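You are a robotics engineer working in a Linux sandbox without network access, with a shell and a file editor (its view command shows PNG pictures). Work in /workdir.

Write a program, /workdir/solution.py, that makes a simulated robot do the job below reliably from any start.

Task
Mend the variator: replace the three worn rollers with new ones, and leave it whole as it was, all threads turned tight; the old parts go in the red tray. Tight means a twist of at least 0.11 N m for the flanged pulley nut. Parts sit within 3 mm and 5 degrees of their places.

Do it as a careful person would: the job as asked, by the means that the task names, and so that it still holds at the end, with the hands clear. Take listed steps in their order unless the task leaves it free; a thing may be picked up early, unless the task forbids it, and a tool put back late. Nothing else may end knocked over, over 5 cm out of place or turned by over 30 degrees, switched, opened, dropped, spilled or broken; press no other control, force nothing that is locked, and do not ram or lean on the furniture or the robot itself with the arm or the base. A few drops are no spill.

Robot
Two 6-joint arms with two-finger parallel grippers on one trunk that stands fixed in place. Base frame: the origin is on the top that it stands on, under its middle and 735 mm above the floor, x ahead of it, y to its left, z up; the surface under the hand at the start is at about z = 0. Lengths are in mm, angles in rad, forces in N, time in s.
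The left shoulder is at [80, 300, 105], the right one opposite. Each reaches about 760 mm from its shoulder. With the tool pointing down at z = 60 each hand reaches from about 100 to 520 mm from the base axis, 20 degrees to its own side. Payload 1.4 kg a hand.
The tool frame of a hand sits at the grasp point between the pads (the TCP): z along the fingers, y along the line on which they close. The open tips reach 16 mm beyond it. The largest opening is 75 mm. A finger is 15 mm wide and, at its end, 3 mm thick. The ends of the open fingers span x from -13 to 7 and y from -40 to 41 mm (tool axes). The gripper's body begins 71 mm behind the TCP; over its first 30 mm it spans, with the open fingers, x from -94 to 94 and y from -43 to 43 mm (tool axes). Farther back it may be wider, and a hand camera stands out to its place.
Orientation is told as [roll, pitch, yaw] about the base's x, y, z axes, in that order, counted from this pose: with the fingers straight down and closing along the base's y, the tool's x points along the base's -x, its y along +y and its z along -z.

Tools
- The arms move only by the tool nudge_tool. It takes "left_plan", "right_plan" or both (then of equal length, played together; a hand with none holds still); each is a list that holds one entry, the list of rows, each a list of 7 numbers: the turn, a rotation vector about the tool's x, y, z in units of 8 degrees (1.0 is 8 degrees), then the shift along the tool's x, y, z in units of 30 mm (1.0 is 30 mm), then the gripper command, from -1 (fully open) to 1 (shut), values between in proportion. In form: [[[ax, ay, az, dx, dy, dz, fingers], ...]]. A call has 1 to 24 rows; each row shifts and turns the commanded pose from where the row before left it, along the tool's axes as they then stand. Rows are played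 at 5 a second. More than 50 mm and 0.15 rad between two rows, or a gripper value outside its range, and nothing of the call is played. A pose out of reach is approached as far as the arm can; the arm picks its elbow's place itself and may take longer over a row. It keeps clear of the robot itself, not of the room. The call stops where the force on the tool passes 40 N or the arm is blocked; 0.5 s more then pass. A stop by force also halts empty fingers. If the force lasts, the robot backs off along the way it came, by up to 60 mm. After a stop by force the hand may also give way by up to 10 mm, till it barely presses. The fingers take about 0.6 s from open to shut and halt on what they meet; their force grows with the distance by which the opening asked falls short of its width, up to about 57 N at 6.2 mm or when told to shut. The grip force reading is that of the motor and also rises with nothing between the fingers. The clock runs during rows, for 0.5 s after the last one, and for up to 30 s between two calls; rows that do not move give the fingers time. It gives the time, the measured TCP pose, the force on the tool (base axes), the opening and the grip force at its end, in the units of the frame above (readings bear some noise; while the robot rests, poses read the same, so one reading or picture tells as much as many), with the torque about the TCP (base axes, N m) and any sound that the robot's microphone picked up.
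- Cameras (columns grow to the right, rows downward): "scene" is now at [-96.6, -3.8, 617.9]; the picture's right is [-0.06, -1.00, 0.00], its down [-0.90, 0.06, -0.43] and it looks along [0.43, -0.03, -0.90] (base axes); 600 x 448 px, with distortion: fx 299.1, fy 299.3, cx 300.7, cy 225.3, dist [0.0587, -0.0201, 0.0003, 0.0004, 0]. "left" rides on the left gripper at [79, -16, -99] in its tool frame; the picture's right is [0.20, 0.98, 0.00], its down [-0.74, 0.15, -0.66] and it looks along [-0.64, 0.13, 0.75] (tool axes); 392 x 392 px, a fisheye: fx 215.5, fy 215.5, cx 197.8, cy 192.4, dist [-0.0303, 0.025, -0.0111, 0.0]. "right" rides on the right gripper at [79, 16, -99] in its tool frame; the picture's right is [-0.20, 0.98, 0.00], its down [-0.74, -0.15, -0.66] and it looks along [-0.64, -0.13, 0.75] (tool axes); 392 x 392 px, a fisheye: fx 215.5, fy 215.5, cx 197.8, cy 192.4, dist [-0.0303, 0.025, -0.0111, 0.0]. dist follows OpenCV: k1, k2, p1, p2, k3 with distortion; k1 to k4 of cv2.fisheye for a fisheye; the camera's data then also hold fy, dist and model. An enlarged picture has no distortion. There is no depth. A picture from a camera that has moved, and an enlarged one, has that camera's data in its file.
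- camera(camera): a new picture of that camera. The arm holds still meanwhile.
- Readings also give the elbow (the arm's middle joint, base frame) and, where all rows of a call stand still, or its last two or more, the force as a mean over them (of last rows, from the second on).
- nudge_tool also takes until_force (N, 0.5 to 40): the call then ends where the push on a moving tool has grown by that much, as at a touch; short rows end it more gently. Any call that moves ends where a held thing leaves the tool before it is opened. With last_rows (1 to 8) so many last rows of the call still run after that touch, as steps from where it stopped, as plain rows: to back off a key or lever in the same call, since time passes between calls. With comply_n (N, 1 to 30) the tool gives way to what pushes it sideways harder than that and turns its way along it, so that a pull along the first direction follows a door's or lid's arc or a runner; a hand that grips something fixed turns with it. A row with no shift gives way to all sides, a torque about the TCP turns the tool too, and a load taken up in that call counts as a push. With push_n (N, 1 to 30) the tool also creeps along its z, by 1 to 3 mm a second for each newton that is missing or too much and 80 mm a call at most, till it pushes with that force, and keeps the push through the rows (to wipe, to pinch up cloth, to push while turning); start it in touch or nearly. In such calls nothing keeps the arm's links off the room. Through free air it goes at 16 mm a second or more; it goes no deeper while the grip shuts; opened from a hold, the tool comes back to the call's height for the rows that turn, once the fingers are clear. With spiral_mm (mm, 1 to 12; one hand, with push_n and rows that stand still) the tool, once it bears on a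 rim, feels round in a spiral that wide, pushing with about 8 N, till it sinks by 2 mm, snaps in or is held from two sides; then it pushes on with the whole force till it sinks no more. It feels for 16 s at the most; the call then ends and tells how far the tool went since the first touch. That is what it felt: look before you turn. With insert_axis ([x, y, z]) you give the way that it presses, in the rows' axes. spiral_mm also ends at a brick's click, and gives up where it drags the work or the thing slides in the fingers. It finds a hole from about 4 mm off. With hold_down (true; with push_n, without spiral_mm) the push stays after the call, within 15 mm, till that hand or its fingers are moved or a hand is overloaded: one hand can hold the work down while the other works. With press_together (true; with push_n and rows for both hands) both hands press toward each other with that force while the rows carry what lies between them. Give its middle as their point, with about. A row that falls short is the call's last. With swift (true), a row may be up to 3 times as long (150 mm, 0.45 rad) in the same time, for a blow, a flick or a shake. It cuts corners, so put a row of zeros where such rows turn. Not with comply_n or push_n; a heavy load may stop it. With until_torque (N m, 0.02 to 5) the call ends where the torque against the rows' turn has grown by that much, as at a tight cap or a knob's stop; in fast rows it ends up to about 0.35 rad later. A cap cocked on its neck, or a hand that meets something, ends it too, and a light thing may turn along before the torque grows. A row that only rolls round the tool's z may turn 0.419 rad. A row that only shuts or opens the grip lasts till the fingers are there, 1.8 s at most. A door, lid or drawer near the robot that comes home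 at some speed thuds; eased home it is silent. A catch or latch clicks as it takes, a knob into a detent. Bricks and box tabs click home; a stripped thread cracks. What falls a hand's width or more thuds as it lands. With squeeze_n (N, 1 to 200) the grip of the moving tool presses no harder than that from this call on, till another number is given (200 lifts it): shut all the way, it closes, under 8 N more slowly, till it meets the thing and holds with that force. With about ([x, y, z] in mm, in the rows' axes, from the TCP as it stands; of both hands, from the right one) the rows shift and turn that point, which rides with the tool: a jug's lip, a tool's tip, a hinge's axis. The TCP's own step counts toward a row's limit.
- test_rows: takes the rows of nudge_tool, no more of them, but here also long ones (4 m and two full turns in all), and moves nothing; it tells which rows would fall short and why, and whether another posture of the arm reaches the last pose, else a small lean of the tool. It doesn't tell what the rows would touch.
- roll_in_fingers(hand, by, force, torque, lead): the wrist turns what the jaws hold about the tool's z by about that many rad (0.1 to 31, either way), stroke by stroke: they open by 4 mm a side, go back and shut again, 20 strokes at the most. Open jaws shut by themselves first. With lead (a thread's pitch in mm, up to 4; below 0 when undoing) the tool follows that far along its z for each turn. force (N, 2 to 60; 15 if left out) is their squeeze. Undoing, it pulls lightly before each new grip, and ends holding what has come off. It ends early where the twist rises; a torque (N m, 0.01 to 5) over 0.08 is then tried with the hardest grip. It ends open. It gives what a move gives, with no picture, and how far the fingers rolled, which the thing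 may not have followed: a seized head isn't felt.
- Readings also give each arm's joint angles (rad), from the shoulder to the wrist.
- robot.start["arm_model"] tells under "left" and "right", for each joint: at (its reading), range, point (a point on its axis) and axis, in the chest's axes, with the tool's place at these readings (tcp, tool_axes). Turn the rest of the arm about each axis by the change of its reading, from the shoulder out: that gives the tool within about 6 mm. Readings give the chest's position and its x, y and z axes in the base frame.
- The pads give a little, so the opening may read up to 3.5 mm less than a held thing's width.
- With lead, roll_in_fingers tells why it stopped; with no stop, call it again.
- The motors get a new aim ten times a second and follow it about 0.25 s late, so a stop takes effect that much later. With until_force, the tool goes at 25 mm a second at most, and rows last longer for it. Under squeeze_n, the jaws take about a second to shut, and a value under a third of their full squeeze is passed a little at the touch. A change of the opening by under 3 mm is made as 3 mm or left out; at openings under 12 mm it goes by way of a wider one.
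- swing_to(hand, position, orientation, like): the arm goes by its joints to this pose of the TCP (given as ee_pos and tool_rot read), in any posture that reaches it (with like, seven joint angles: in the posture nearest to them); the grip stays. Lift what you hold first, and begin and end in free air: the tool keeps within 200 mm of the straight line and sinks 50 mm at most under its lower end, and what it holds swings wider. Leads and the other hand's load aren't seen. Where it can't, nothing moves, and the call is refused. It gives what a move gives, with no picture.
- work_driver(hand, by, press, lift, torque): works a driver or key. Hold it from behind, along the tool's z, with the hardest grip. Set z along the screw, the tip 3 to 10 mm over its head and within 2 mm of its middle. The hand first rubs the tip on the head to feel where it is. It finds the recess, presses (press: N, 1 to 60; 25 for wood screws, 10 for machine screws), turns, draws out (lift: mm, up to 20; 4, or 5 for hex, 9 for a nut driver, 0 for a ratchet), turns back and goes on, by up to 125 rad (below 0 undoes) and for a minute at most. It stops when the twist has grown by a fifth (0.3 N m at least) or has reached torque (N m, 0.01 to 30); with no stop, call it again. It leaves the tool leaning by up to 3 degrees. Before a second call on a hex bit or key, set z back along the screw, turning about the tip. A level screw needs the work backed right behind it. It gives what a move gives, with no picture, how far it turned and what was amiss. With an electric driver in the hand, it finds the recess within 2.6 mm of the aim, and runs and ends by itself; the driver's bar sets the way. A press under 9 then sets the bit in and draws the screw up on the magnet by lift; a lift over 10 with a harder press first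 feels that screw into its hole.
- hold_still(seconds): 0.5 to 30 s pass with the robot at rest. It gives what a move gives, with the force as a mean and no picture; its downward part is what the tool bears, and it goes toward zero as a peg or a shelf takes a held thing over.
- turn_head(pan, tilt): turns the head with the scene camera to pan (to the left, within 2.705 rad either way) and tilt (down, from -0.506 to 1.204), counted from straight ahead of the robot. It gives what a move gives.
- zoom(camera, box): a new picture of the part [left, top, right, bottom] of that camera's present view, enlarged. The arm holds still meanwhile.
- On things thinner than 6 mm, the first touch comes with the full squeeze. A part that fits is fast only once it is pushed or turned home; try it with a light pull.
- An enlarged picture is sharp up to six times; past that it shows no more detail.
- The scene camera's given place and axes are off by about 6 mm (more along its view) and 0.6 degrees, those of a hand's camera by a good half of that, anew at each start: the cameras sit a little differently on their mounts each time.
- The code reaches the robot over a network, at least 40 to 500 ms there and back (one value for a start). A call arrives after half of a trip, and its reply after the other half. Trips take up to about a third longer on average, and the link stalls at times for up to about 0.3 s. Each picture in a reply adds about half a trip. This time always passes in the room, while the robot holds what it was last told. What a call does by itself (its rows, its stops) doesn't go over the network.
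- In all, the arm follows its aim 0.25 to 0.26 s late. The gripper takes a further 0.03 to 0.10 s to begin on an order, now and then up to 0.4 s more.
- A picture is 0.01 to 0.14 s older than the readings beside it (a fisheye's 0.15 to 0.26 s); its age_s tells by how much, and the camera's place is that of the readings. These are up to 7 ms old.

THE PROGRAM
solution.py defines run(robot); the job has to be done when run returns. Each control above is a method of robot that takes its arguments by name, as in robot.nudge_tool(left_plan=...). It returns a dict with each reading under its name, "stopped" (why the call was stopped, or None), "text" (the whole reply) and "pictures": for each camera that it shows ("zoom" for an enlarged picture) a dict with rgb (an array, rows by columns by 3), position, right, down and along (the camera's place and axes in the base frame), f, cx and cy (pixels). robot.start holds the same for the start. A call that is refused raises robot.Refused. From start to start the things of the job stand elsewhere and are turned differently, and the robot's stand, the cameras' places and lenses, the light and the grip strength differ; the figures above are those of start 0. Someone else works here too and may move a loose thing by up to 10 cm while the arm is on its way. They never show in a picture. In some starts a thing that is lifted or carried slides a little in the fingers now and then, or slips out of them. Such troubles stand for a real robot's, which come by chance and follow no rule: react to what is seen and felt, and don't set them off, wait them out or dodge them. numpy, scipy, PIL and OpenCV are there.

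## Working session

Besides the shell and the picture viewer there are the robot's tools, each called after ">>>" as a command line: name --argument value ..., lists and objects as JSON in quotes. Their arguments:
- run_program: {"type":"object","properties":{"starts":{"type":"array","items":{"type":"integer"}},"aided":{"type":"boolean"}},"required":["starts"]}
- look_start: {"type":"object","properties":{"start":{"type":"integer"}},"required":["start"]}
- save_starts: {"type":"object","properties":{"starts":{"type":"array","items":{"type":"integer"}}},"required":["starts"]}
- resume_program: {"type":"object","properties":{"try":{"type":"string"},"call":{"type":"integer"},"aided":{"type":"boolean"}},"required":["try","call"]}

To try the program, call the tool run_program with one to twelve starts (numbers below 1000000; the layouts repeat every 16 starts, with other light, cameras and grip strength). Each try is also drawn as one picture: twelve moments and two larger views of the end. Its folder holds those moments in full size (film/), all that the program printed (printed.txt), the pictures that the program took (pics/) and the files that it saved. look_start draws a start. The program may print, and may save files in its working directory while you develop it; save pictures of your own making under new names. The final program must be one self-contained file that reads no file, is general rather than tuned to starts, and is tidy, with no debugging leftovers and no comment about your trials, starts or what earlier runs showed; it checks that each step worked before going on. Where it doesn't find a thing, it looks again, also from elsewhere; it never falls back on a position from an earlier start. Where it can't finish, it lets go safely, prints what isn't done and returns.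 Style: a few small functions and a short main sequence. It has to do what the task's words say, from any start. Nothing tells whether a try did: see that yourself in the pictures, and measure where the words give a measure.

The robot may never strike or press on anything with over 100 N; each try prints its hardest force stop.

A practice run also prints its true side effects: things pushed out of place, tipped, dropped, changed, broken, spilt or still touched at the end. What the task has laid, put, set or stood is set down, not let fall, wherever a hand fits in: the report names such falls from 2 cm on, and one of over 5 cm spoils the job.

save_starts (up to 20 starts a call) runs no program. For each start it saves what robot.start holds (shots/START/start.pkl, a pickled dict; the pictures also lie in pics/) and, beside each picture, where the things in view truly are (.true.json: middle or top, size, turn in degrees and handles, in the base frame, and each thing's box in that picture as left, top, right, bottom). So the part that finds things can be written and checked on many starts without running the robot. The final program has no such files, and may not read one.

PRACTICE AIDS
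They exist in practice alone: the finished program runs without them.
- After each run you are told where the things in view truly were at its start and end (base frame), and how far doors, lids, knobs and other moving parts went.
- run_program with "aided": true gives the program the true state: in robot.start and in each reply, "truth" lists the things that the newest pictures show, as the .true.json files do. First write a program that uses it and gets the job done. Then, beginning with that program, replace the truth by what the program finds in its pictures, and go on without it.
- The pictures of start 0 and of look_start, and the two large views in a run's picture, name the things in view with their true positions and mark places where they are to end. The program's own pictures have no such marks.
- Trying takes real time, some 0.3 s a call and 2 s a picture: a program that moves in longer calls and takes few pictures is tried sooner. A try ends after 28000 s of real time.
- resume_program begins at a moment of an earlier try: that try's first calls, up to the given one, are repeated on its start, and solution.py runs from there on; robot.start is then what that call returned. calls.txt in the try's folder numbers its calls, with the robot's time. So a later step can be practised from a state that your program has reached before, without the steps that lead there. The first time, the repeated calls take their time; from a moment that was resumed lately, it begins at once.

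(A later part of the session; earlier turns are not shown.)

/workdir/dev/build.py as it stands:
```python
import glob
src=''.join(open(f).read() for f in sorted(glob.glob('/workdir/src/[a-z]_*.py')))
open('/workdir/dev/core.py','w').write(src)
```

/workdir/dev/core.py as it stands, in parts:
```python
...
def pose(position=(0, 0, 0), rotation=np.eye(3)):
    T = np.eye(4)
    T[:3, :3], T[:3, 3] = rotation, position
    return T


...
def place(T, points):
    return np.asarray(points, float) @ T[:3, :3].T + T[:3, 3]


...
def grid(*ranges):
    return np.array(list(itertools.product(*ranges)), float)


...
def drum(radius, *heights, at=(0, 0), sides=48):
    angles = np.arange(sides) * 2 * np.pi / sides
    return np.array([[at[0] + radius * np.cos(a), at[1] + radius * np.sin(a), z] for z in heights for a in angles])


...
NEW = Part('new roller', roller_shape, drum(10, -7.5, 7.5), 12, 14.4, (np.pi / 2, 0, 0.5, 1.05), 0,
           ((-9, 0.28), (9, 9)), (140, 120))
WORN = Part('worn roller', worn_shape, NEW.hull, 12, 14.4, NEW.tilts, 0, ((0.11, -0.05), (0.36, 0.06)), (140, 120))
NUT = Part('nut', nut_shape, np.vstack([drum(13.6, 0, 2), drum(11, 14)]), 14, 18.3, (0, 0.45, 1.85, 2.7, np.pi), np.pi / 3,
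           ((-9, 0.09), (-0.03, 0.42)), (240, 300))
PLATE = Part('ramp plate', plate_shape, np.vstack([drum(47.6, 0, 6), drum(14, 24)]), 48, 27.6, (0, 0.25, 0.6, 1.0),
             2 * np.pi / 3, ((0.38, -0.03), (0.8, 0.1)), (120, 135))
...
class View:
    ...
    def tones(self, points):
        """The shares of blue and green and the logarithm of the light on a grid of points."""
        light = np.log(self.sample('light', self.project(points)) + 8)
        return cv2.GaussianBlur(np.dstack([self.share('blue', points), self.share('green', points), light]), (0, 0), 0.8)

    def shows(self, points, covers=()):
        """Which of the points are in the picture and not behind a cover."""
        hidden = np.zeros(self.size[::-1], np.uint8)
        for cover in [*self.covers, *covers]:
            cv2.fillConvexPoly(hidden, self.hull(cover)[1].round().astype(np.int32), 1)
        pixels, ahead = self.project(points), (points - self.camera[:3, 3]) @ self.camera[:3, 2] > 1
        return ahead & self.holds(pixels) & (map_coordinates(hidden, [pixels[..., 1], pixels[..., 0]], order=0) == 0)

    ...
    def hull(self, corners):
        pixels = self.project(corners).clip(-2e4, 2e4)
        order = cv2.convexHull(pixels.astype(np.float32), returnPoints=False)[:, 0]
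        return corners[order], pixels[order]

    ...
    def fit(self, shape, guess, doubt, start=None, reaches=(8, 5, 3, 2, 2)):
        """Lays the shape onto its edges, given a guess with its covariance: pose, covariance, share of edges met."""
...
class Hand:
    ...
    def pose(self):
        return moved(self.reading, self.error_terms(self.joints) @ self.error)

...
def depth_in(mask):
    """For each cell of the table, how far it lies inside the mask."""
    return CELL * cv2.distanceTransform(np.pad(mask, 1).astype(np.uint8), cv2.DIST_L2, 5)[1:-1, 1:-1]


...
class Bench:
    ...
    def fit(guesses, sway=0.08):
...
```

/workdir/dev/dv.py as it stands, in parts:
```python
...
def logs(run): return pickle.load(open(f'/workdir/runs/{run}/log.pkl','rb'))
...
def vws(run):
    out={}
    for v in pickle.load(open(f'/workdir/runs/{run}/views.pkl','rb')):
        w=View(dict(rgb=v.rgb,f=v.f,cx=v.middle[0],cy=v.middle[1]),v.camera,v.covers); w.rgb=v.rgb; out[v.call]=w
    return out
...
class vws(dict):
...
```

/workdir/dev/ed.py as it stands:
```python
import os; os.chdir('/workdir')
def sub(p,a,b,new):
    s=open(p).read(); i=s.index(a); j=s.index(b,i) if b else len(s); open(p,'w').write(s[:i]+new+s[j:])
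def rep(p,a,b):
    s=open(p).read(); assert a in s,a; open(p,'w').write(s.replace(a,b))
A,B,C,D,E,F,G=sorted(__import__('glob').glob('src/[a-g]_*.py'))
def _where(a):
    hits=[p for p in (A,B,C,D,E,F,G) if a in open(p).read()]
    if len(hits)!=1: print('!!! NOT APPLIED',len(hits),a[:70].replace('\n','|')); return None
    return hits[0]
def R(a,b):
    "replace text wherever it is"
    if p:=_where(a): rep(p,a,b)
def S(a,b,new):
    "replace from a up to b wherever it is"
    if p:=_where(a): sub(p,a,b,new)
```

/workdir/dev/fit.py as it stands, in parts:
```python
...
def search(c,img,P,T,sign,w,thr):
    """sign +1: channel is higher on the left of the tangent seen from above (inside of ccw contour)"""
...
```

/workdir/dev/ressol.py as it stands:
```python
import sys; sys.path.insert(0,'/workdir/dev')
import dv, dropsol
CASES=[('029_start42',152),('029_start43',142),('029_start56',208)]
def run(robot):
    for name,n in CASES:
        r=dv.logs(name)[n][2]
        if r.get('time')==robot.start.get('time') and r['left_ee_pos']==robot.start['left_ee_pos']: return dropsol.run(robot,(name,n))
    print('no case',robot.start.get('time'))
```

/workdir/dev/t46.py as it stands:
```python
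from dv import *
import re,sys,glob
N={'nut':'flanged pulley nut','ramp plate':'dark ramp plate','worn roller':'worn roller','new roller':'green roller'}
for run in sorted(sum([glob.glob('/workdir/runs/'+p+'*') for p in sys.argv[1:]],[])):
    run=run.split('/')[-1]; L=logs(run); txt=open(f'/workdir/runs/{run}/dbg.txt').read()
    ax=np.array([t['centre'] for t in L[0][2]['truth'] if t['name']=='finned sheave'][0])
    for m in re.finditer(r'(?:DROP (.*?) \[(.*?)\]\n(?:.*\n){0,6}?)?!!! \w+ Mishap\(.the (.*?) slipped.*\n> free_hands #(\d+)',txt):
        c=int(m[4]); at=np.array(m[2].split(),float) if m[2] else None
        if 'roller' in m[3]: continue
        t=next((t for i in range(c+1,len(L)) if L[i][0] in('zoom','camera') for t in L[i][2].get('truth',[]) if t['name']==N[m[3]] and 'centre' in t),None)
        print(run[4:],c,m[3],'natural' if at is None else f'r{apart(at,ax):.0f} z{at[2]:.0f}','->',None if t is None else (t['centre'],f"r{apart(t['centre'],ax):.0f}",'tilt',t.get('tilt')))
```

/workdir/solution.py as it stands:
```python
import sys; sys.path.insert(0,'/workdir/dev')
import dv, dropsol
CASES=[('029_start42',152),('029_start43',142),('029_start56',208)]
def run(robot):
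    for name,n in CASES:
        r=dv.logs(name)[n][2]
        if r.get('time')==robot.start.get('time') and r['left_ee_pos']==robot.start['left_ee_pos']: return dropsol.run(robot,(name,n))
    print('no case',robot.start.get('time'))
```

```bash
cd /workdir; sed -i "s/ and r\['left_ee_pos'\]==robot.start\['left_ee_pos'\]//" dev/ressol.py; cp dev/ressol.py solution.py; cd dev; python3 -c "
import dv
print(dv.logs('029_start42')[152][2].get('time'), dv.logs('029_start42')[152][2]['left_ee_pos'])"; cd ..; grep -v "^      #\|sight #" runs/031_start56/dbg.txt | awk '/DROP ramp/{n++} n>=3' | grep -v "^> [^tps]\|  = {\|allows False\|    go \|inspect =" | cut -c1-150 | head -120
```

```text
354.7 [392.7, 290.8, 116.2]
DROP ramp plate [ 278. -127.  127.]
!!! put_on_plate Mishap('the ramp plate slipped out of the right hand') 
> put_on_plate #209
> seek ramp plate #210
    spots ramp plate #211 []
    spots ramp plate #212 []
    spots ramp plate #214 [[350, -114, 12]]
    spots ramp plate #217 [[350, -114, 12]]
    identify ramp plate #217 at [ 350. -114.   12.] None
    identify ramp plate #217 at [ 350. -114.   12.] None
    spots ramp plate #219 [[235, -163, 64]]
    spots ramp plate #222 [[247, -171, 76]]
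    identify ramp plate #222 at [ 247. -171.   76.] None
    identify ramp plate #222 at [ 235. -163.   64.] None
    spots ramp plate #224 [[292, -170, 76]]
    spots ramp plate #227 []
    identify ramp plate #227 at [ 292. -170.   76.] None
    spots ramp plate #229 [[352, -112, 12]]
    spots ramp plate #232 [[350, -116, 12]]
    identify ramp plate #232 at [ 350. -116.   12.] None
    identify ramp plate #232 at [ 352. -112.   12.] None
    spots ramp plate #242 []
    spots ramp plate #244 []
    spots ramp plate #246 []
    spots ramp plate #248 []
    spots ramp plate #249 []
    spots ramp plate #251 [[286, -138, 94], [291, -177, 66], [330, -128, 64]]
    spots ramp plate #254 [[279, -136, 96], [324, -118, 80], [309, -167, 80]]
    identify ramp plate #254 at [ 279. -136.   96.] -> [ 276.  -126.9   72.9] z [0.   0.01 1.  ]
  seek = [ 275.96 -126.92   72.87] z [0.   0.01 1.  ] yaw -1.4
> pick ramp plate #254
    allows True r [ 276. -127.   87.] [ 0.  0. 59.] open 41.6
    spot ramp plate #258 met 0.57 at [ 275.3 -127.8   73. ] z [0.01 0.   1.  ] yaw 13.8 shift [-0.7 -0.9  0.1  0.5  0.5 15.2]
    spot ramp plate #260 met 0.57 at [ 274.6 -126.6   72.5] z [0.   0.01 1.  ] yaw 9.6 shift [-0.7  1.2 -0.4 -0.3 -0.2 -4.2]
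   !! take the right fingers shut to 14.2 mm, not 27.6
!!! put_on_plate Mishap('the right fingers shut to 14.2 mm, not 27.6') 
> put_on_plate #266
> seek ramp plate #267
    spots ramp plate #268 []
    spots ramp plate #269 []
    spots ramp plate #271 [[350, -114, 12]]
    spots ramp plate #274 [[350, -116, 12]]
    identify ramp plate #274 at [ 350. -116.   12.] None
    identify ramp plate #274 at [ 350. -114.   12.] None
    spots ramp plate #276 []
    spots ramp plate #278 [[292, -170, 76]]
    spots ramp plate #281 [[270, -139, 94]]
    identify ramp plate #281 at [ 270. -139.   94.] None
    identify ramp plate #281 at [ 292. -170.   76.] None
    spots ramp plate #283 [[330, -123, 64]]
    spots ramp plate #286 [[324, -125, 80], [478, -196, 12]]
    identify ramp plate #286 at [ 324. -125.   80.] None
    identify ramp plate #286 at [ 330. -123.   64.] None
    spots ramp plate #289 []
    spots ramp plate #291 []
    spots ramp plate #293 []
    spots ramp plate #295 []
    spots ramp plate #296 []
    spots ramp plate #298 [[294, -176, 70], [330, -129, 64]]
    spots ramp plate #301 [[300, -175, 74]]
    identify ramp plate #301 at [ 300. -175.   74.] None
    identify ramp plate #301 at [ 294. -176.   70.] -> [ 305.1 -207.8   42.3] z [-0.01  0.97  0.24]
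  seek = [ 305.1  -207.84   42.26] z [-0.01  0.97  0.24] yaw -12.4
> pick ramp plate #301
    allows True r [ 305. -194.   46.] [-16.  -6. -72.] open 41.6
    spot ramp plate #306 met 0.17 None
!!! put_on_plate Mishap('the right camera does not show the ramp plate where it should be') 
> put_on_plate #308
> seek ramp plate #309
    spots ramp plate #310 []
    spots ramp plate #311 []
    spots ramp plate #313 [[350, -114, 12]]
    spots ramp plate #316 [[350, -116, 12]]
    identify ramp plate #316 at [ 350. -116.   12.] None
    identify ramp plate #316 at [ 350. -114.   12.] None
    spots ramp plate #318 []
    spots ramp plate #320 [[278, -181, 68]]
    spots ramp plate #323 [[269, -139, 86]]
    identify ramp plate #323 at [ 269. -139.   86.] None
    identify ramp plate #323 at [ 278. -181.   68.] None
    spots ramp plate #325 [[352, -114, 12]]
    spots ramp plate #328 [[350, -116, 12]]
    identify ramp plate #328 at [ 350. -116.   12.] None
    identify ramp plate #328 at [ 352. -114.   12.] None
    spots ramp plate #331 []
    spots ramp plate #333 []
    spots ramp plate #335 []
    spots ramp plate #337 []
    spots ramp plate #338 []
    spots ramp plate #340 [[295, -176, 70], [329, -128, 64]]
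    spots ramp plate #343 [[300, -174, 74]]
    identify ramp plate #343 at [ 300. -174.   74.] None
    identify ramp plate #343 at [ 295. -176.   70.] None
    spots ramp plate #346 [[329, -127, 64]]
    identify ramp plate #346 at [ 329. -127.   64.] -> [ 339.9 -121.4   40.4] z [ 0.88 -0.06  0.46]
  seek = [ 339.91 -121.37   40.41] z [ 0.88 -0.06  0.46] yaw 70.7
> pick ramp plate #346
    allows True r [ 353. -122.   47.] [ 0. 12. -4.] open 41.6
    spot ramp plate #351 met 0.47 at [ 338.  -122.6   40.6] z [ 0.88 -0.07  0.47] yaw 70.6 shift [-1.9 -1.2  0.2  0.5 -0.2 -0. ]
    spot ramp plate #353 met 0.55 at [ 338.5 -123.1   40.8] z [ 0.89 -0.06  0.46] yaw 70.8 shift [ 0.4 -0.5  0.2 -0.1  0.5  0. ]
    spot ramp plate #360 met 0.45 None
    held [12.41  0.   23.28] z [-0.78  0.   -0.62]
> set_aside #360
    spot ramp plate #361 met 0.47 at [ 333.6 -124.3   70.8] z [ 0.9  -0.06  0.43] yaw 72.1 shift [-3.   0.3  0.9  0.8  1.5  0.6]
    held [15.56  0.04 22.99] z [-0.8  0.  -0.6]
    allows True r [145.  41.  28.] [ -0. -38.  76.] open 42.3
    spot ramp plate #365 met 0.59 at [144.1  30.3 149.8] z [0.07 0.27 0.96] yaw 137.4 shift [-0.  -0.1  0.  -0.   0.  -0.1]
    held [15.59  0.07 22.93] z [-0.8  0.  -0.6]
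    allows True r [145.  41.  28.] [ -0. -38.  76.] open 42.3
    lower True miss [-0.63 -3.13 -2.4  -1.35  0.52  0.2 ]
  put_on_plate = False
> put_on_plate #375
> seek ramp plate #376
    spots ramp plate #379 [[126, 16, 12]]
    identify ramp plate #379 at [126.  16.  12.] -> [144.6  33.9   2.7] z [ 0.02 -0.02  1.  ]
  seek = [144.64  33.86   2.72] z [ 0.02 -0.02  1.  ] yaw 136.9
> pick ramp plate #379
    allows True r [145.  34.  17.] [ 0.  0. 37.] open 41.6
    spot ramp plate #383 met 0.77 at [144.1  33.6   1.7] z [ 0.   -0.01  1.  ] yaw 136.4 shift [-0.5 -0.3 -1.1 -0.8 -1.  -0.5]
    spot ramp plate #385 met 0.70 at [144.4  33.4   2. ] z [ 0.01 -0.01  1.  ] yaw 136.3 shift [ 0.3 -0.2  0.3 -0.2  0.2 -0.2]
```

```bash
cd /workdir/dev; cat mkset.py; cat > t52.py <<'EOF'
# tint share inside true fits (from traces of runs)
from dv import *
import sys,re,glob,os
PN={p.name:p for p in (NEW,WORN,NUT,PLATE)}
for run in sys.argv[1:]:
    V=vws(run); wood=None
    for l in open(f'/workdir/runs/{run}/dbg.txt'):
        if m:=re.search(r'wood \[(.*)\]',l): wood=np.array(m[1].split(),float)
        if (m:=re.search(r'identify (.*) #(\d+) at .* -> \[(.*)\] z \[(.*)\]',l)) and wood is not None:
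            part=PN[m[1]]; v=V[int(m[2])]; p=np.array(m[3].split(),float); z=np.array(m[4].split(),float); z/=np.linalg.norm(z)
            x=np.cross([0.3,0.7,0.1],z); x/=np.linalg.norm(x); T=pose(p,np.c_[x,np.cross(z,x),z])
            out=[]
            for s in (0.6,0.8):
                P=place(T,s*part.hull+(1-s)*part.hull.mean(0)); P=P[v.shows(P)]
                t=v.tones(P[None])[0]-wood; ok=((t[:,:2]>part.tint[0])&(t[:,:2]<part.tint[1])).all(1)
                out.append('%.2f/%.2f'%(ok.mean(),(ok&(t[:,2]<0.1)).mean()))
            print(run[:3],run[-2:],m[2],part.name,p.round(),z[2].round(1),*out)
    del V
EOF
python3 t52.py 031_start56 030_start43 029_start41 029_start44 2>&1 | cut -c1-120
```

```text
# collects hand views in which a loose part was sought, with the truth -> set.pkl
from t34 import *
import re
N={'nut':'flanged pulley nut','ramp plate':'dark ramp plate','worn roller':'worn roller','new roller':'green roller'}
import os
S=pickle.load(open('set.pkl','rb')) if os.path.exists('set.pkl') else {}
for run in sorted(sum([glob.glob('/workdir/runs/'+p+'*') for p in sys.argv[1:]],[])):
    run=run.split('/')[-1]; L=logs(run); txt=open(f'/workdir/runs/{run}/dbg.txt').read(); V=vws(run); b=bench_of(run)
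    tv=np.array([t['centre'] for t in L[0][2]['truth'] if t['name']=='finned sheave'][0]); off=(b.axis-tv)*[1,1,0]
    seen=collections.Counter(); items=[]; ch=None; wood=b.wood; posts=0; plated=True; head=None; ats=[]
    for line in txt.split('\n'):
        if m:=re.match(r'  = (\{.*\}|None) posts (\S+) wood \[(.*)\]',line):
            ch=eval(m[1]); posts=np.radians(float(m[2])); wood=np.array(m[3].split(),float); plated=ch is None
        if m:=re.match(r'    spots (.*?) #(\d+)',line):
            if V.raw(int(m[2])).rgb.shape[1]==600: head=int(m[2])
        if m:=re.match(r'    identify (.*?) #(\d+) at \[(.*?)\]',line):
            c=int(m[2]); at=np.array(m[3].split(),float)
            if items and items[-1]['call']==c: items[-1]['at']=at; continue
            tr=[t for t in L[c][2]['truth'] if t['name']==N[m[1]] and 'centre' in t]
            t=min(tr,key=lambda t:np.linalg.norm(t['centre']+off-at),default=None)
            if t and np.linalg.norm(t['centre']+off-at)>70: t=None
            key=(m[1],tuple(np.round(at/15)) if t is None else tuple(t['centre'])); seen[key]+=1
            if seen[key]>2: continue
            items.append(dict(run=run,call=c,part=m[1],at=at,view=V.raw(c),head=head and V.raw(head),true=t and np.array(t['centre'])+off,tilt=t and t.get('tilt'),ch=ch,posts=posts,wood=wood,plated=plated))
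    st={k:v for k,v in vars(b).items() if k in('variator','axis','eye','first_tones','bare','open','heights')}; st['first_tones']=st['first_tones'].astype(np.float16); st['heights']=st['heights'].astype(np.float16)
    S[run]=dict(bench=st,start={k:v for k,v in L[0][2].items() if k!='truth'},items=items); print(run,len(items),end='; ')
pickle.dump(S,open('set.pkl','wb'))
031 56 138 ramp plate [144. -65.  10.] 1.0 0.91/0.91 1.00/1.00
031 56 165 ramp plate [ 133. -144.    2.] 1.0 0.92/0.82 1.00/0.84
031 56 171 ramp plate [ 132. -144.    2.] 1.0 0.92/0.85 1.00/0.88
031 56 192 ramp plate [ 184. -118.   17.] 0.9 0.94/0.88 1.00/0.95
031 56 254 ramp plate [ 276. -127.   73.] 1.0 0.46/0.46 0.59/0.57
031 56 301 ramp plate [ 305. -208.   42.] 0.2 0.01/0.01 0.16/0.12
031 56 346 ramp plate [ 340. -121.   40.] 0.5 0.63/0.63 0.54/0.54
031 56 379 ramp plate [145.  34.   3.] 1.0 0.88/0.82 1.00/0.93
031 56 421 nut [ 214. -235.    7.] -0.3 1.00/1.00 1.00/1.00
031 56 450 nut [ 409. -194.   18.] -0.4 0.71/0.71 0.89/0.89
031 56 477 nut [ 181. -236.    3.] 1.0 1.00/0.24 1.00/0.22
030 43 148 ramp plate [141. -71.  23.] -1.0 0.85/0.85 0.91/0.91
030 43 185 ramp plate [132. -14.   1.] 1.0 0.85/0.78 0.99/0.92
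030 43 192 ramp plate [131. -14.   1.] 1.0 0.85/0.81 0.99/0.94
030 43 213 ramp plate [153. -16.  23.] -1.0 0.85/0.85 0.94/0.94
030 43 230 ramp plate [153. -16.  23.] -1.0 0.85/0.85 0.93/0.93
030 43 249 ramp plate [154. -18.  23.] -1.0 0.84/0.84 0.94/0.94
030 43 280 ramp plate [137.  18.   1.] 1.0 0.83/0.73 1.00/0.89
030 43 305 ramp plate [146.  19.   1.] 1.0 0.84/0.77 1.00/0.93
030 43 343 nut [ 313. -154.   -0.] 1.0 1.00/1.00 1.00/1.00
030 43 368 nut [ 312. -155.    0.] 1.0 0.97/0.97 1.00/1.00
030 43 393 nut [ 307. -108.   12.] -0.3 1.00/1.00 0.97/0.97
030 43 425 nut [ 234. -336.    2.] 1.0 0.94/0.58 1.00/0.53
029 41 190 ramp plate [198.  73.  52.] 0.4 0.84/0.72 0.67/0.58
029 41 222 ramp plate [ 84. 126.   0.] 1.0 0.88/0.68 1.00/0.79
029 41 228 ramp plate [ 84. 126.   0.] 1.0 0.92/0.76 1.00/0.81
029 41 245 ramp plate [ 85. 124.   0.] 1.0 0.91/0.81 1.00/0.84
029 41 267 ramp plate [ 84. 123.   0.] 1.0 0.90/0.77 1.00/0.83
029 41 306 nut [312. 200.  -3.] 1.0 0.83/0.42 1.00/0.04
029 41 334 nut [347. 149.  11.] -0.1 0.57/0.08 0.66/0.24
029 41 363 nut [270. 270.  20.] -0.3 1.00/0.32 0.90/0.41
029 41 399 nut [333. 242.  -3.] 1.0 0.78/0.27 1.00/0.00
029 44 158 ramp plate [174. -53.  18.] 0.9 0.92/0.92 0.93/0.93
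029 44 195 ramp plate [ 95. -94.   3.] 1.0 0.88/0.76 1.00/0.90
029 44 201 ramp plate [ 96. -94.   3.] 1.0 0.88/0.79 1.00/0.94
029 44 239 nut [282. 124.   5.] 0.9 1.00/1.00 1.00/1.00
029 44 269 nut [283. 131.   5.] 0.8 1.00/1.00 1.00/0.99
029 44 305 nut [281. 131.   5.] 0.9 1.00/1.00 1.00/0.98
029 44 335 nut [352. 204.  -2.] 1.0 0.95/0.59 1.00/0.22
```

```bash
cd /workdir; cat > /tmp/e3.py <<'EOF'
import sys; sys.path.insert(0,'/workdir/dev')
from ed import *
R('''                 for spin, flip in grid((0, np.pi), (0, np.pi))[1:]]
    _, met, T = max(fits, key=lambda fit: fit[0])
''','''                 for spin, flip in grid((0, np.pi), (0, np.pi))[1:]]
        fits = [fit for fit in fits if part.matches(view.tones(place(fit[2], [drum(28, 7)])) - bench.wood).mean() > 0.5]
    _, met, T = max(fits, key=lambda fit: fit[0], default=(0, 0, None))
''')
R('''    aside: tuple  # about where it is laid down for a while, on the left hand's side
''','''    aside: tuple  # about where it is laid down for a while, on the left hand's side

    def matches(self, tones):
        return ((tones[..., :2] > self.tint[0]) & (tones[..., :2] < self.tint[1])).all(-1)
''')
R('''        tint, light = np.split(view.tones(points) - self.wood, [2], -1)
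        mask, brass = (((tint > low) & (tint < high)).all(-1) for low, high in (part.tint, NUT.tint))
''','''        tones = view.tones(points) - self.wood
        mask = part.matches(tones)
''')
R("| (light[..., 0] < 0.1)","| (tones[..., 2] < 0.1)")
R("mask = (mask | brass & (depth_in(~mask) < 9)) & (depth_in(tint[..., 1] > -0.2) > 9)","mask = (mask | NUT.matches(tones) & (depth_in(~mask) < 9)) & (depth_in(tones[..., 1] > -0.2) > 9)")
EOF
python3 /tmp/e3.py; python3 dev/build.py
```

```text
(no output)
```

>>> resume_program --try "029_start42" --call 152 --aided true

```text
start 42: the program ran to its end; ended at 993 s after 378 calls; force stops 0; side effects: none; picture: runs/033_start42/film.png
truly, at the start (base frame, mm): finned sheave middle [275.0, 30.0, 33.0], turned -90.0 degrees; sliding sheave middle [275.0, 30.0, 67.0], turned -90.0 degrees; green roller middle [158.0, 59.0, 10.0], turned 0.0 degrees; green roller middle [145.0, -33.0, 10.0], turned -20.0 degrees; green roller middle [151.0, 107.0, 10.0], turned 2.0 degrees; dark ramp plate middle [274.0, 30.0, 89.0], turned -90.0 degrees; flanged pulley nut middle [275.0, 30.0, 108.0], turned -90.0 degrees; red tray top [245.0, -122.0, 4.0], turned -97.0 degrees; new spark plug middle [360.0, 310.0, 39.0], turned -90.0 degrees; red plug boot middle [362.0, 360.0, 40.0], turned 0.0 degrees; thick head washer middle [285.0, 310.0, 27.0], turned -90.0 degrees; tall head nut middle [370.0, 410.0, 32.0], turned -90.0 degrees; thick head washer middle [285.0, 360.0, 27.0], turned -90.0 degrees; tall head nut middle [325.0, 410.0, 32.0], turned -90.0 degrees; wooden peg board middle [300.0, 385.0, 15.0], turned -90.0 degrees; thick head washer middle [285.0, 410.0, 27.0], turned -90.0 degrees
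truly, at the end (base frame, mm): finned sheave middle [275.0, 30.0, 33.0], turned -90.0 degrees; steel boss middle [275.0, 30.0, 65.0], turned -90.0 degrees; sliding sheave middle [275.0, 30.0, 67.0], turned -90.0 degrees; green roller middle [158.0, 59.0, 10.0], turned 0.0 degrees; green roller middle [300.0, 16.0, 70.0], turned -30.0 degrees; green roller middle [145.0, -33.0, 10.0], turned -20.0 degrees; green roller middle [275.0, 60.0, 70.0], turned 90.0 degrees; green roller middle [151.0, 107.0, 10.0], turned 2.0 degrees; green roller middle [250.0, 15.0, 70.0], turned -150.0 degrees; dark ramp plate middle [276.0, 30.0, 89.0], turned 150.0 degrees; flanged pulley nut middle [147.0, 303.0, 11.0], turned 63.0 degrees; worn roller middle [275.0, 1.0, 70.0], turned -90.0 degrees; worn roller middle [301.0, 45.0, 70.0], turned 30.0 degrees; worn roller middle [250.0, 44.0, 70.0], turned 150.0 degrees; red tray top [245.0, -122.0, 4.0], turned -97.0 degrees; new spark plug middle [360.0, 310.0, 39.0], turned -90.0 degrees
A try failed: the nut slipped out of the left hand.
A try failed: the ramp plate slipped out of the left hand.
A try failed: the ramp plate slipped out of the right hand.
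A try failed: the ramp plate slipped out of the right hand.
A try failed: the nut slipped out of the left hand.
A try failed: the nut slipped out of the left hand.
A try failed: the left fingers shut to 24.0 mm, not 26.5.
A try failed: the left arm came too near the robot itself.
A try failed: the left fingers shut to 24.0 mm, not 26.5.
A try failed: the left arm came too near the robot itself.
A try failed: the nut is out of reach.
Stopped: too many tries failed. Not done: screw the nut tight.
```

```bash
cd /workdir; python3 dev/t46.py 033 | cut -c1-150; grep -v "^      #\|sight #" runs/033_start42/dbg.txt | awk '/DROP nut/{n++} n>=3' | grep -v "^> [^tps]\|  = {\|    go \|inspect =" | awk '/allows False/{f++; next} {if(f) print "    (" f " not allowed)"; f=0; print}' | cut -c1-150 | head -70; grep -v "^      #\|sight #" runs/033_start42/dbg.txt | grep -A6 "turn_over\|rim_grips" | grep -v "allows False" | cut -c1-120 | head -40
```

```text
start42 115 nut r149 z133 -> ([182.0, 144.0, 7.0], 'r147', 'tilt', 0)
start42 150 ramp plate r34 z124 -> ([87.0, 40.0, 12.0], 'r188', 'tilt', 180)
start42 235 ramp plate r266 z126 -> ([238.0, -236.0, 12.0], 'r269', 'tilt', 0)
start42 260 ramp plate r211 z129 -> ([110.0, -112.0, 12.0], 'r218', 'tilt', 0)
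start42 327 nut r19 z132 -> ([176.0, 151.0, 7.0], 'r156', 'tilt', 0)
start42 355 nut r103 z133 -> ([148.0, 305.0, 11.0], 'r303', 'tilt', 107)
DROP nut [212. 112. 133.]
!!! screw_on_nut Mishap('the nut slipped out of the left hand') 
> screw_on_nut #358
    spot nut #363 met 0.14 None
> start_nut #363
> seek nut #363
    spots nut #366 [[150, 308, 12]]
    spots nut #369 [[148, 312, 12]]
    identify nut #369 at [148. 312.  12.] -> [141.1 314.   12.1] z [ 0.8  -0.5  -0.32]
  seek = [141.09 314.04  12.13] z [ 0.8  -0.5  -0.32] yaw 54.2
> pick nut #369
    (2 not allowed)
    allows True l [142. 314.  13.] [-16.  27. -52.] open 35.5
    spot nut #375 met 0.55 at [142.4 312.9  11.3] z [ 0.8  -0.51 -0.33] yaw 56.0 shift [ 1.3 -1.1 -0.8 -5.8  4.2  1.8]
    spot nut #377 met 0.61 at [142.5 313.   12.5] z [ 0.79 -0.52 -0.32] yaw 56.8 shift [ 0.1  0.1  1.2 -3.3  1.7  0.8]
   !! take the left fingers shut to 24.0 mm, not 26.5
!!! screw_on_nut Mishap('the left fingers shut to 24.0 mm, not 26.5') 
> screw_on_nut #382
    spot nut #387 met 0.19 None
> start_nut #387
> seek nut #387
    spots nut #390 [[150, 308, 12]]
    spots nut #393 [[148, 310, 12]]
    identify nut #393 at [148. 310.  12.] None
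    identify nut #393 at [150. 308.  12.] -> [141.  313.   13.8] z [ 0.81 -0.5  -0.31]
  seek = [141.04 313.02  13.78] z [ 0.81 -0.5  -0.31] yaw 65.6
> pick nut #393
    allows True l [140. 313.  12.] [-16.  27. -52.] open 40.5
!!! screw_on_nut Mishap('the left arm came too near the robot itself') 
> screw_on_nut #399
    spot nut #404 met 0.15 None
> start_nut #404
> seek nut #404
    spots nut #407 [[152, 310, 12]]
    spots nut #410 [[148, 312, 12]]
    identify nut #410 at [148. 312.  12.] None
    identify nut #410 at [152. 310.  12.] None
    spots nut #412 [[150, 308, 12]]
    spots nut #415 [[148, 310, 12]]
    identify nut #415 at [148. 310.  12.] -> [141.4 313.7  12.8] z [ 0.81 -0.5  -0.32]
  seek = [141.44 313.71  12.85] z [ 0.81 -0.5  -0.32] yaw 60.8
> pick nut #415
    (5 not allowed)
    allows True l [142. 314.  14.] [-16.  27. -52.] open 35.5
    spot nut #424 met 0.61 at [142.2 313.2  12. ] z [ 0.8  -0.51 -0.32] yaw 58.6 shift [ 0.7 -0.5 -0.9  3.7 -1.9 -2.3]
    spot nut #426 met 0.64 at [142.4 312.3  12.7] z [ 0.79 -0.52 -0.32] yaw 57.3 shift [ 0.3 -0.9  0.7  1.6 -1.2 -1.2]
   !! take the left fingers shut to 24.0 mm, not 26.5
!!! screw_on_nut Mishap('the left fingers shut to 24.0 mm, not 26.5') 
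> screw_on_nut #431
    spot nut #436 met 0.15 None
> start_nut #436
> seek nut #436
    spots nut #439 [[150, 308, 12]]
    spots nut #442 [[146, 310, 12]]
    identify nut #442 at [146. 310.  12.] None
    identify nut #442 at [150. 308.  12.] -> [140.  313.1  12.3] z [ 0.76 -0.56 -0.32]
  seek = [140.05 313.11  12.31] z [ 0.76 -0.56 -0.32] yaw 50.1
> pick nut #442
    (16 not allowed)
    allows True l [139. 314.  11.] [-16.  27. -56.] open 40.5
!!! screw_on_nut Mishap('the left arm came too near the robot itself') 
> screw_on_nut #464
    spot nut #469 met 0.14 None
> start_nut #469
> seek nut #469
    spots nut #472 [[148, 306, 12]]
    spots nut #475 [[146, 310, 12]]
    identify nut #475 at [146. 310.  12.] None
    identify nut #475 at [148. 306.  12.] -> [140.4 316.3  -1.6] z [ 0.8  -0.52 -0.29]
  seek = [140.41 316.32  -1.62] z [ 0.8  -0.52 -0.29] yaw 65.0
> rim_grips #158
    allows True l [88. 82. 22.] [-49.   0.   4.] open 36
    spot ramp plate #162 met 0.57 at [89.3 43.5 18.2] z [-0.03  0.01 -1.  ] yaw -99.8 shift [-1.6 -0.9 -6.6  0.3 -0.7 -1
    go  (2,) miss [-0.84 -0.05  1.76 -0.23 -0.07 -0.22]
    spot ramp plate #165 met 0.57 at [90.3 41.6 17.7] z [-0.02  0.02 -1.  ] yaw -96.7 shift [ 0.9 -1.9 -0.5  0.7 -0.4  3
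    go  (1.2,) miss [ 0.55  0.14 -0.88  0.14 -0.03  0.08]
    spot ramp plate #171 met 0.20 None
--
> turn_over #171
> look_down #171
```

```bash
cd /workdir; cat > /tmp/e4.py <<'EOF'
import sys; sys.path.insert(0,'/workdir/dev')
from ed import *
R("np.ptp(part.hull[:, 0]) - 0.7, 0)","0.95 * np.ptp(part.hull[:, 0]), 0)")
EOF
python3 /tmp/e4.py; python3 dev/build.py; sed -i 's/^KEEP=.*/KEEP=(0,1,2,3)/; s/^DROPS=.*/DROPS=dict(take_out_worn_rollers=2,put_in_new_rollers=2)/' dev/dropsol.py; cp dev/dropsol.py solution.py; tail -3 solution.py
```

```text
SEED=1
KEEP=(0,1,2,3)
DROPS=dict(take_out_worn_rollers=2,put_in_new_rollers=2)
```

>>> run_program --starts '[48,49,50,51,52,53]' --aided true

```text
start 48: the program ran to its end; ended at 1604 s after 879 calls; force stops 0; side effects: none; picture: runs/034_start48/film.png
truly, at the start (base frame, mm): finned sheave middle [225.0, 30.0, 33.0], turned -90.0 degrees; sliding sheave middle [225.0, 30.0, 67.0], turned -90.0 degrees; green roller middle [348.0, 93.0, 10.0], turned -156.0 degrees; green roller middle [339.0, 137.0, 8.0], turned 68.0 degrees; green roller middle [65.0, 63.0, 10.0], turned 146.0 degrees; dark ramp plate middle [224.0, 30.0, 89.0], turned -90.0 degrees; flanged pulley nut middle [225.0, 30.0, 108.0], turned -90.0 degrees; red tray top [290.0, -164.0, 4.0], turned -83.0 degrees; new spark plug middle [310.0, 310.0, 39.0], turned -90.0 degrees; red plug boot middle [312.0, 360.0, 40.0], turned 0.0 degrees; tall head nut middle [320.0, 410.0, 32.0], turned -90.0 degrees; thick head washer middle [235.0, 310.0, 27.0], turned -90.0 degrees; tall head nut middle [275.0, 410.0, 32.0], turned -90.0 degrees; thick head washer middle [235.0, 360.0, 27.0], turned -90.0 degrees; tall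 head nut middle [320.0, 460.0, 32.0], turned -90.0 degrees; wooden peg board middle [250.0, 385.0, 15.0], turned -90.0 degrees
truly, at the end (base frame, mm): finned sheave middle [225.0, 30.0, 33.0], turned -90.0 degrees; steel boss middle [225.0, 30.0, 65.0], turned -90.0 degrees; sliding sheave middle [225.0, 30.0, 67.0], turned -89.0 degrees; green roller middle [250.0, 45.0, 70.0], turned -148.0 degrees; green roller middle [251.0, 16.0, 70.0], turned -29.0 degrees; green roller middle [199.0, 45.0, 70.0], turned 151.0 degrees; green roller middle [225.0, 59.0, 70.0], turned 91.0 degrees; green roller middle [-19.0, 43.0, 8.0], turned 90.0 degrees; green roller middle [226.0, 0.0, 70.0], turned -89.0 degrees; dark ramp plate middle [110.0, 133.0, 12.0], turned -71.0 degrees; flanged pulley nut middle [374.0, 249.0, 7.0], turned 21.0 degrees; worn roller middle [264.0, -185.0, 14.0], turned -151.0 degrees; worn roller middle [288.0, -161.0, 12.0], turned 58.0 degrees; worn roller middle [318.0, -179.0, 14.0], turned -16.0 degrees; red tray top [290.0, -164.0, 4.0], turned -83.0 degrees; new spark plug middle [310.0, 310.0, 39.0], turned -90.0 degrees
A try failed: the worn roller slipped out of the right hand.
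A try failed: the right camera does not show the worn roller where it should be.
A try failed: the right camera does not show the worn roller where it should be.
A try failed: the right camera does not show the worn roller where it should be.
A try failed: the worn roller slipped out of the right hand.
A try failed: the new roller slipped out of the left hand.
A try failed: the new roller slipped out of the right hand.
A try failed: the left camera does not show the new roller where it should be.
A try failed: the new roller is out of reach.
A try failed: the new roller is out of reach.
A try failed: the left camera does not show the new roller where it should be.
A try failed: the new roller was not found.
Stopped: too many tries failed. Not done: put the new rollers in.

start 49: the program ran to its end; ended at 1847 s after 1004 calls; force stops 0; side effects: worn roller was dropped, not set down; picture: runs/034_start49/film.png
truly, at the start (base frame, mm): finned sheave middle [225.0, 30.0, 33.0], turned -90.0 degrees; sliding sheave middle [225.0, 30.0, 67.0], turned -90.0 degrees; green roller middle [152.0, 169.0, 20.0], turned 26.0 degrees; green roller middle [325.0, 66.0, 10.0], turned -89.0 degrees; green roller middle [107.0, 93.0, 10.0], turned 4.0 degrees; dark ramp plate middle [224.0, 30.0, 89.0], turned -90.0 degrees; flanged pulley nut middle [225.0, 30.0, 108.0], turned -90.0 degrees; red tray top [260.0, -143.0, 4.0], turned -87.0 degrees; new spark plug middle [310.0, 310.0, 39.0], turned -90.0 degrees; red plug boot middle [312.0, 360.0, 40.0], turned 0.0 degrees; tall head nut middle [320.0, 410.0, 32.0], turned -90.0 degrees; thick head washer middle [235.0, 310.0, 27.0], turned -90.0 degrees; tall head nut middle [275.0, 410.0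, 32.0], turned -90.0 degrees; thick head washer middle [235.0, 360.0, 27.0], turned -90.0 degrees; tall head nut middle [320.0, 460.0, 32.0], turned -90.0 degrees; wooden peg board middle [250.0, 385.0, 15.0], turned -90.0 degrees
truly, at the end (base frame, mm): finned sheave middle [225.0, 30.0, 33.0], turned -90.0 degrees; steel boss middle [225.0, 30.0, 65.0], turned -89.0 degrees; sliding sheave middle [225.0, 30.0, 67.0], turned -90.0 degrees; green roller middle [251.0, 16.0, 70.0], turned -30.0 degrees; green roller middle [249.0, 45.0, 70.0], turned 31.0 degrees; green roller middle [225.0, 60.0, 70.0], turned 90.0 degrees; green roller middle [199.0, 45.0, 70.0], turned 150.0 degrees; green roller middle [225.0, 0.0, 70.0], turned -90.0 degrees; dark ramp plate middle [94.0, -98.0, 12.0], turned -36.0 degrees; flanged pulley nut middle [354.0, 239.0, 7.0], turned 20.0 degrees; worn roller middle [288.0, -129.0, 14.0], turned -143.0 degrees; worn roller middle [390.0, -424.0, 10.0], turned 36.0 degrees; worn roller middle [257.0, -147.0, 14.0], turned -142.0 degrees; red tray top [261.0, -144.0, 4.0], turned -86.0 degrees; new spark plug middle [310.0, 310.0, 39.0], turned -90.0 degrees; red plug boot middle [312.0, 360.0, 40.0], turned 0.0 degrees
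A try failed: the worn roller slipped out of the right hand.
A worn roller that slipped is not on the table; it may not be in the tray.
A try failed: the worn roller slipped out of the right hand.
A try failed: the right camera does not show the worn roller where it should be.
A try failed: the right camera does not show the worn roller where it should be.
A try failed: the left hand did not get where it should.
A try failed: the left hand did not get where it should.
A try failed: the new roller slipped out of the left hand.
A try failed: the new roller slipped out of the left hand.
A try failed: the left camera does not show the new roller where it should be.
A try failed: the left camera does not show the new roller where it should be.
A try failed: the new roller was not found.
A try failed: the new roller was not found.
A try failed: the new roller was not found.
Stopped: too many tries failed. Not done: put the new rollers in.

start 50: the program ran to its end; ended at 1123 s after 628 calls; force stops 0; side effects: worn roller on the floor; worn roller was dropped, not set down; worn roller was dropped, not set down; picture: runs/034_start50/film.png
truly, at the start (base frame, mm): finned sheave middle [275.0, -20.0, 33.0], turned -90.0 degrees; sliding sheave middle [275.0, -20.0, 67.0], turned -90.0 degrees; green roller middle [358.0, 122.0, 20.0], turned -140.0 degrees; green roller middle [121.0, 27.0, 10.0], turned -85.0 degrees; green roller middle [422.0, 55.0, 10.0], turned -131.0 degrees; dark ramp plate middle [274.0, -20.0, 89.0], turned -90.0 degrees; flanged pulley nut middle [275.0, -20.0, 108.0], turned -90.0 degrees; red tray top [245.0, -203.0, 4.0], turned -118.0 degrees; red plug boot middle [362.0, 310.0, 40.0], turned 0.0 degrees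; new spark plug middle [360.0, 260.0, 39.0], turned -90.0 degrees; tall head nut middle [370.0, 360.0, 32.0], turned -90.0 degrees; tall head nut middle [325.0, 360.0, 32.0], turned -90.0 degrees; thick head washer middle [285.0, 310.0, 27.0], turned -90.0 degrees; tall head nut middle [370.0, 410.0, 32.0], turned -90.0 degrees; thick head washer middle [285.0, 260.0, 27.0], turned -90.0 degrees; wooden peg board middle [300.0, 335.0, 15.0], turned -90.0 degrees
truly, at the end (base frame, mm): finned sheave middle [275.0, -20.0, 33.0], turned -90.0 degrees; steel boss middle [275.0, -20.0, 65.0], turned -90.0 degrees; sliding sheave middle [275.0, -20.0, 67.0], turned -91.0 degrees; green roller middle [301.0, -5.0, 70.0], turned 30.0 degrees; green roller middle [300.0, -35.0, 70.0], turned -31.0 degrees; green roller middle [249.0, -5.0, 70.0], turned -31.0 degrees; green roller middle [275.0, 10.0, 70.0], turned 89.0 degrees; green roller middle [274.0, -49.0, 70.0], turned 89.0 degrees; green roller middle [249.0, -34.0, 70.0], turned -151.0 degrees; dark ramp plate middle [116.0, -124.0, 12.0], turned 11.0 degrees; flanged pulley nut middle [249.0, -325.0, 7.0], turned -98.0 degrees; worn roller middle [232.0, -195.0, 14.0], turned -148.0 degrees; worn roller middle [268.0, -218.0, 14.0], turned -30.0 degrees; red tray top [245.0, -203.0, 4.0], turned -118.0 degrees; red plug boot middle [362.0, 310.0, 40.0], turned 0.0 degrees; new spark plug middle [359.0, 260.0, 39.0], turned -91.0 degrees
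A try failed: the worn roller slipped out of the right hand.
A worn roller that slipped is not on the table; it may not be in the tray.
A try failed: the worn roller slipped out of the right hand.
A worn roller that slipped is not on the table; it may not be in the tray.
A try failed: the new roller slipped out of the left hand.
A try failed: the new roller slipped out of the left hand.
The variator is mended.

start 51: the program ran to its end; ended at 1286 s after 713 calls; force stops 0; side effects: worn roller was dropped, not set down; picture: runs/034_start51/film.png
truly, at the start (base frame, mm): finned sheave middle [275.0, 30.0, 33.0], turned -90.0 degrees; sliding sheave middle [275.0, 30.0, 67.0], turned -90.0 degrees; green roller middle [151.0, 35.0, 10.0], turned -35.0 degrees; green roller middle [123.0, 227.0, 20.0], turned 109.0 degrees; green roller middle [387.0, 203.0, 10.0], turned 163.0 degrees; dark ramp plate middle [274.0, 30.0, 89.0], turned -90.0 degrees; flanged pulley nut middle [275.0, 30.0, 108.0], turned -90.0 degrees; red tray top [267.0, -160.0, 4.0], turned -121.0 degrees; new spark plug middle [360.0, 310.0, 39.0], turned -90.0 degrees; red plug boot middle [362.0, 360.0, 40.0], turned 0.0 degrees; thick head washer middle [285.0, 310.0, 27.0], turned -90.0 degrees; tall head nut middle [370.0, 410.0, 32.0], turned -90.0 degrees; thick head washer middle [285.0, 360.0, 27.0], turned -90.0 degrees; tall head nut middle [325.0, 410.0, 32.0], turned -90.0 degrees; wooden peg board middle [300.0, 385.0, 15.0], turned -90.0 degrees; thick head washer middle [285.0, 410.0, 27.0], turned -90.0 degrees
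truly, at the end (base frame, mm): finned sheave middle [275.0, 30.0, 33.0], turned -90.0 degrees; steel boss middle [275.0, 30.0, 65.0], turned -90.0 degrees; sliding sheave middle [275.0, 30.0, 67.0], turned -90.0 degrees; green roller middle [299.0, 45.0, 70.0], turned -148.0 degrees; green roller middle [300.0, 16.0, 70.0], turned -30.0 degrees; green roller middle [275.0, 1.0, 70.0], turned 91.0 degrees; green roller middle [275.0, 59.0, 70.0], turned 90.0 degrees; green roller middle [250.0, 45.0, 70.0], turned -30.0 degrees; green roller middle [249.0, 15.0, 70.0], turned -150.0 degrees; dark ramp plate middle [122.0, -57.0, 12.0], turned -39.0 degrees; flanged pulley nut middle [302.0, 240.0, 7.0], turned 16.0 degrees; worn roller middle [255.0, -134.0, 14.0], turned -140.0 degrees; worn roller middle [325.0, -237.0, 8.0], turned 0.0 degrees; worn roller middle [268.0, -161.0, 14.0], turned 33.0 degrees; red tray top [267.0, -160.0, 4.0], turned -121.0 degrees; new spark plug middle [360.0, 310.0, 39.0], turned -90.0 degrees
A try failed: the worn roller slipped out of the right hand.
A try failed: the worn roller slipped out of the right hand.
A worn roller that slipped is not on the table; it may not be in the tray.
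A try failed: the new roller slipped out of the left hand.
A try failed: the new roller slipped out of the left hand.
The variator is mended.

start 52: the program ran to its end; ended at 876 s after 478 calls; force stops 0; side effects: worn roller was dropped, not set down; picture: runs/034_start52/film.png
truly, at the start (base frame, mm): finned sheave middle [275.0, -20.0, 33.0], turned -90.0 degrees; sliding sheave middle [275.0, -20.0, 67.0], turned -90.0 degrees; green roller middle [379.0, -39.0, 10.0], turned -71.0 degrees; green roller middle [167.0, 210.0, 10.0], turned -16.0 degrees; green roller middle [130.0, 35.0, 10.0], turned -37.0 degrees; dark ramp plate middle [274.0, -20.0, 89.0], turned -90.0 degrees; flanged pulley nut middle [275.0, -20.0, 108.0], turned -90.0 degrees; red tray top [324.0, -192.0, 4.0], turned -110.0 degrees; red plug boot middle [362.0, 310.0, 40.0], turned 0.0 degrees; new spark plug middle [360.0, 260.0, 39.0], turned -90.0 degrees; tall head nut middle [370.0, 360.0, 32.0], turned -90.0 degrees; tall head nut middle [325.0, 360.0, 32.0], turned -90.0 degrees; thick head washer middle [285.0, 310.0, 27.0], turned -90.0 degrees; tall head nut middle [370.0, 410.0, 32.0], turned -90.0 degrees; thick head washer middle [285.0, 260.0, 27.0], turned -90.0 degrees; wooden peg board middle [300.0, 335.0, 15.0], turned -90.0 degrees
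truly, at the end (base frame, mm): finned sheave middle [275.0, -20.0, 33.0], turned -90.0 degrees; steel boss middle [274.0, -20.0, 65.0], turned -92.0 degrees; sliding sheave middle [274.0, -19.0, 67.0], turned -93.0 degrees; green roller middle [344.0, -156.0, 14.0], turned -7.0 degrees; green roller middle [298.0, -36.0, 70.0], turned -33.0 degrees; green roller middle [298.0, -5.0, 74.0], turned 76.0 degrees; green roller middle [276.0, 10.0, 70.0], turned 87.0 degrees; green roller middle [130.0, 35.0, 10.0], turned -37.0 degrees; green roller middle [248.0, -32.0, 70.0], turned -152.0 degrees; dark ramp plate middle [126.0, -130.0, 12.0], turned -153.0 degrees; flanged pulley nut middle [249.0, -300.0, 7.0], turned -90.0 degrees; worn roller middle [294.0, -199.0, 14.0], turned -156.0 degrees; worn roller middle [319.0, -163.0, 14.0], turned 24.0 degrees; worn roller middle [333.0, -205.0, 14.0], turned 19.0 degrees; red tray top [324.0, -192.0, 4.0], turned -110.0 degrees; red plug boot middle [362.0, 310.0, 40.0], turned 0.0 degrees
A try failed: the worn roller slipped out of the right hand.
A try failed: the worn roller slipped out of the right hand.
A worn roller that slipped is not on the table; it may not be in the tray.
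A try failed: the new roller slipped out of the left hand.
A try failed: the new roller slipped out of the left hand.
A try failed: the right fingers shut to 0.0 mm, not 14.4.
A try failed: the new roller is out of reach.
A try failed: the new roller is out of reach.
A try failed: the new roller is out of reach.
A try failed: the new roller is out of reach.
Stopped: too many tries failed. Not done: put the new rollers in.

start 53: the program ran to its end; ended at 852 s after 461 calls; force stops 0; side effects: none; picture: runs/034_start53/film.png
truly, at the start (base frame, mm): finned sheave middle [275.0, -20.0, 33.0], turned -90.0 degrees; sliding sheave middle [275.0, -20.0, 67.0], turned -90.0 degrees; green roller middle [354.0, -117.0, 10.0], turned 31.0 degrees; green roller middle [149.0, 170.0, 20.0], turned -71.0 degrees; green roller middle [318.0, 163.0, 10.0], turned 162.0 degrees; dark ramp plate middle [274.0, -20.0, 89.0], turned -90.0 degrees; flanged pulley nut middle [275.0, -20.0, 108.0], turned -90.0 degrees; red tray top [294.0, -213.0, 4.0], turned -89.0 degrees; red plug boot middle [362.0, 310.0, 40.0], turned 0.0 degrees; new spark plug middle [360.0, 260.0, 39.0], turned -90.0 degrees; tall head nut middle [370.0, 360.0, 32.0], turned -90.0 degrees; tall head nut middle [325.0, 360.0, 32.0], turned -90.0 degrees; tall head nut middle [370.0, 410.0, 32.0], turned -90.0 degrees; thick head washer middle [285.0, 310.0, 27.0], turned -90.0 degrees; thick head washer middle [285.0, 260.0, 27.0], turned -90.0 degrees; wooden peg board middle [300.0, 335.0, 15.0], turned -90.0 degrees
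truly, at the end (base frame, mm): finned sheave middle [275.0, -20.0, 33.0], turned -90.0 degrees; steel boss middle [275.0, -20.0, 65.0], turned -90.0 degrees; sliding sheave middle [275.0, -20.0, 67.0], turned -90.0 degrees; green roller middle [249.0, -4.0, 70.0], turned 150.0 degrees; green roller middle [300.0, -35.0, 70.0], turned -30.0 degrees; green roller middle [275.0, -50.0, 70.0], turned -90.0 degrees; green roller middle [276.0, 10.0, 70.0], turned 89.0 degrees; green roller middle [301.0, -5.0, 70.0], turned 30.0 degrees; green roller middle [249.0, -35.0, 70.0], turned -150.0 degrees; dark ramp plate middle [130.0, -127.0, 12.0], turned 8.0 degrees; flanged pulley nut middle [254.0, -317.0, 7.0], turned -97.0 degrees; worn roller middle [269.0, -199.0, 14.0], turned -114.0 degrees; worn roller middle [294.0, -213.0, 14.0], turned -159.0 degrees; worn roller middle [270.0, -235.0, 14.0], turned 17.0 degrees; red tray top [294.0, -213.0, 4.0], turned -89.0 degrees; red plug boot middle [362.0, 310.0, 40.0], turned 0.0 degrees
A try failed: the worn roller slipped out of the right hand.
A try failed: the right fingers shut to 0.0 mm, not 14.4.
A try failed: the worn roller slipped out of the right hand.
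A try failed: the new roller slipped out of the left hand.
A try failed: the new roller slipped out of the right hand.
The variator is mended.
```

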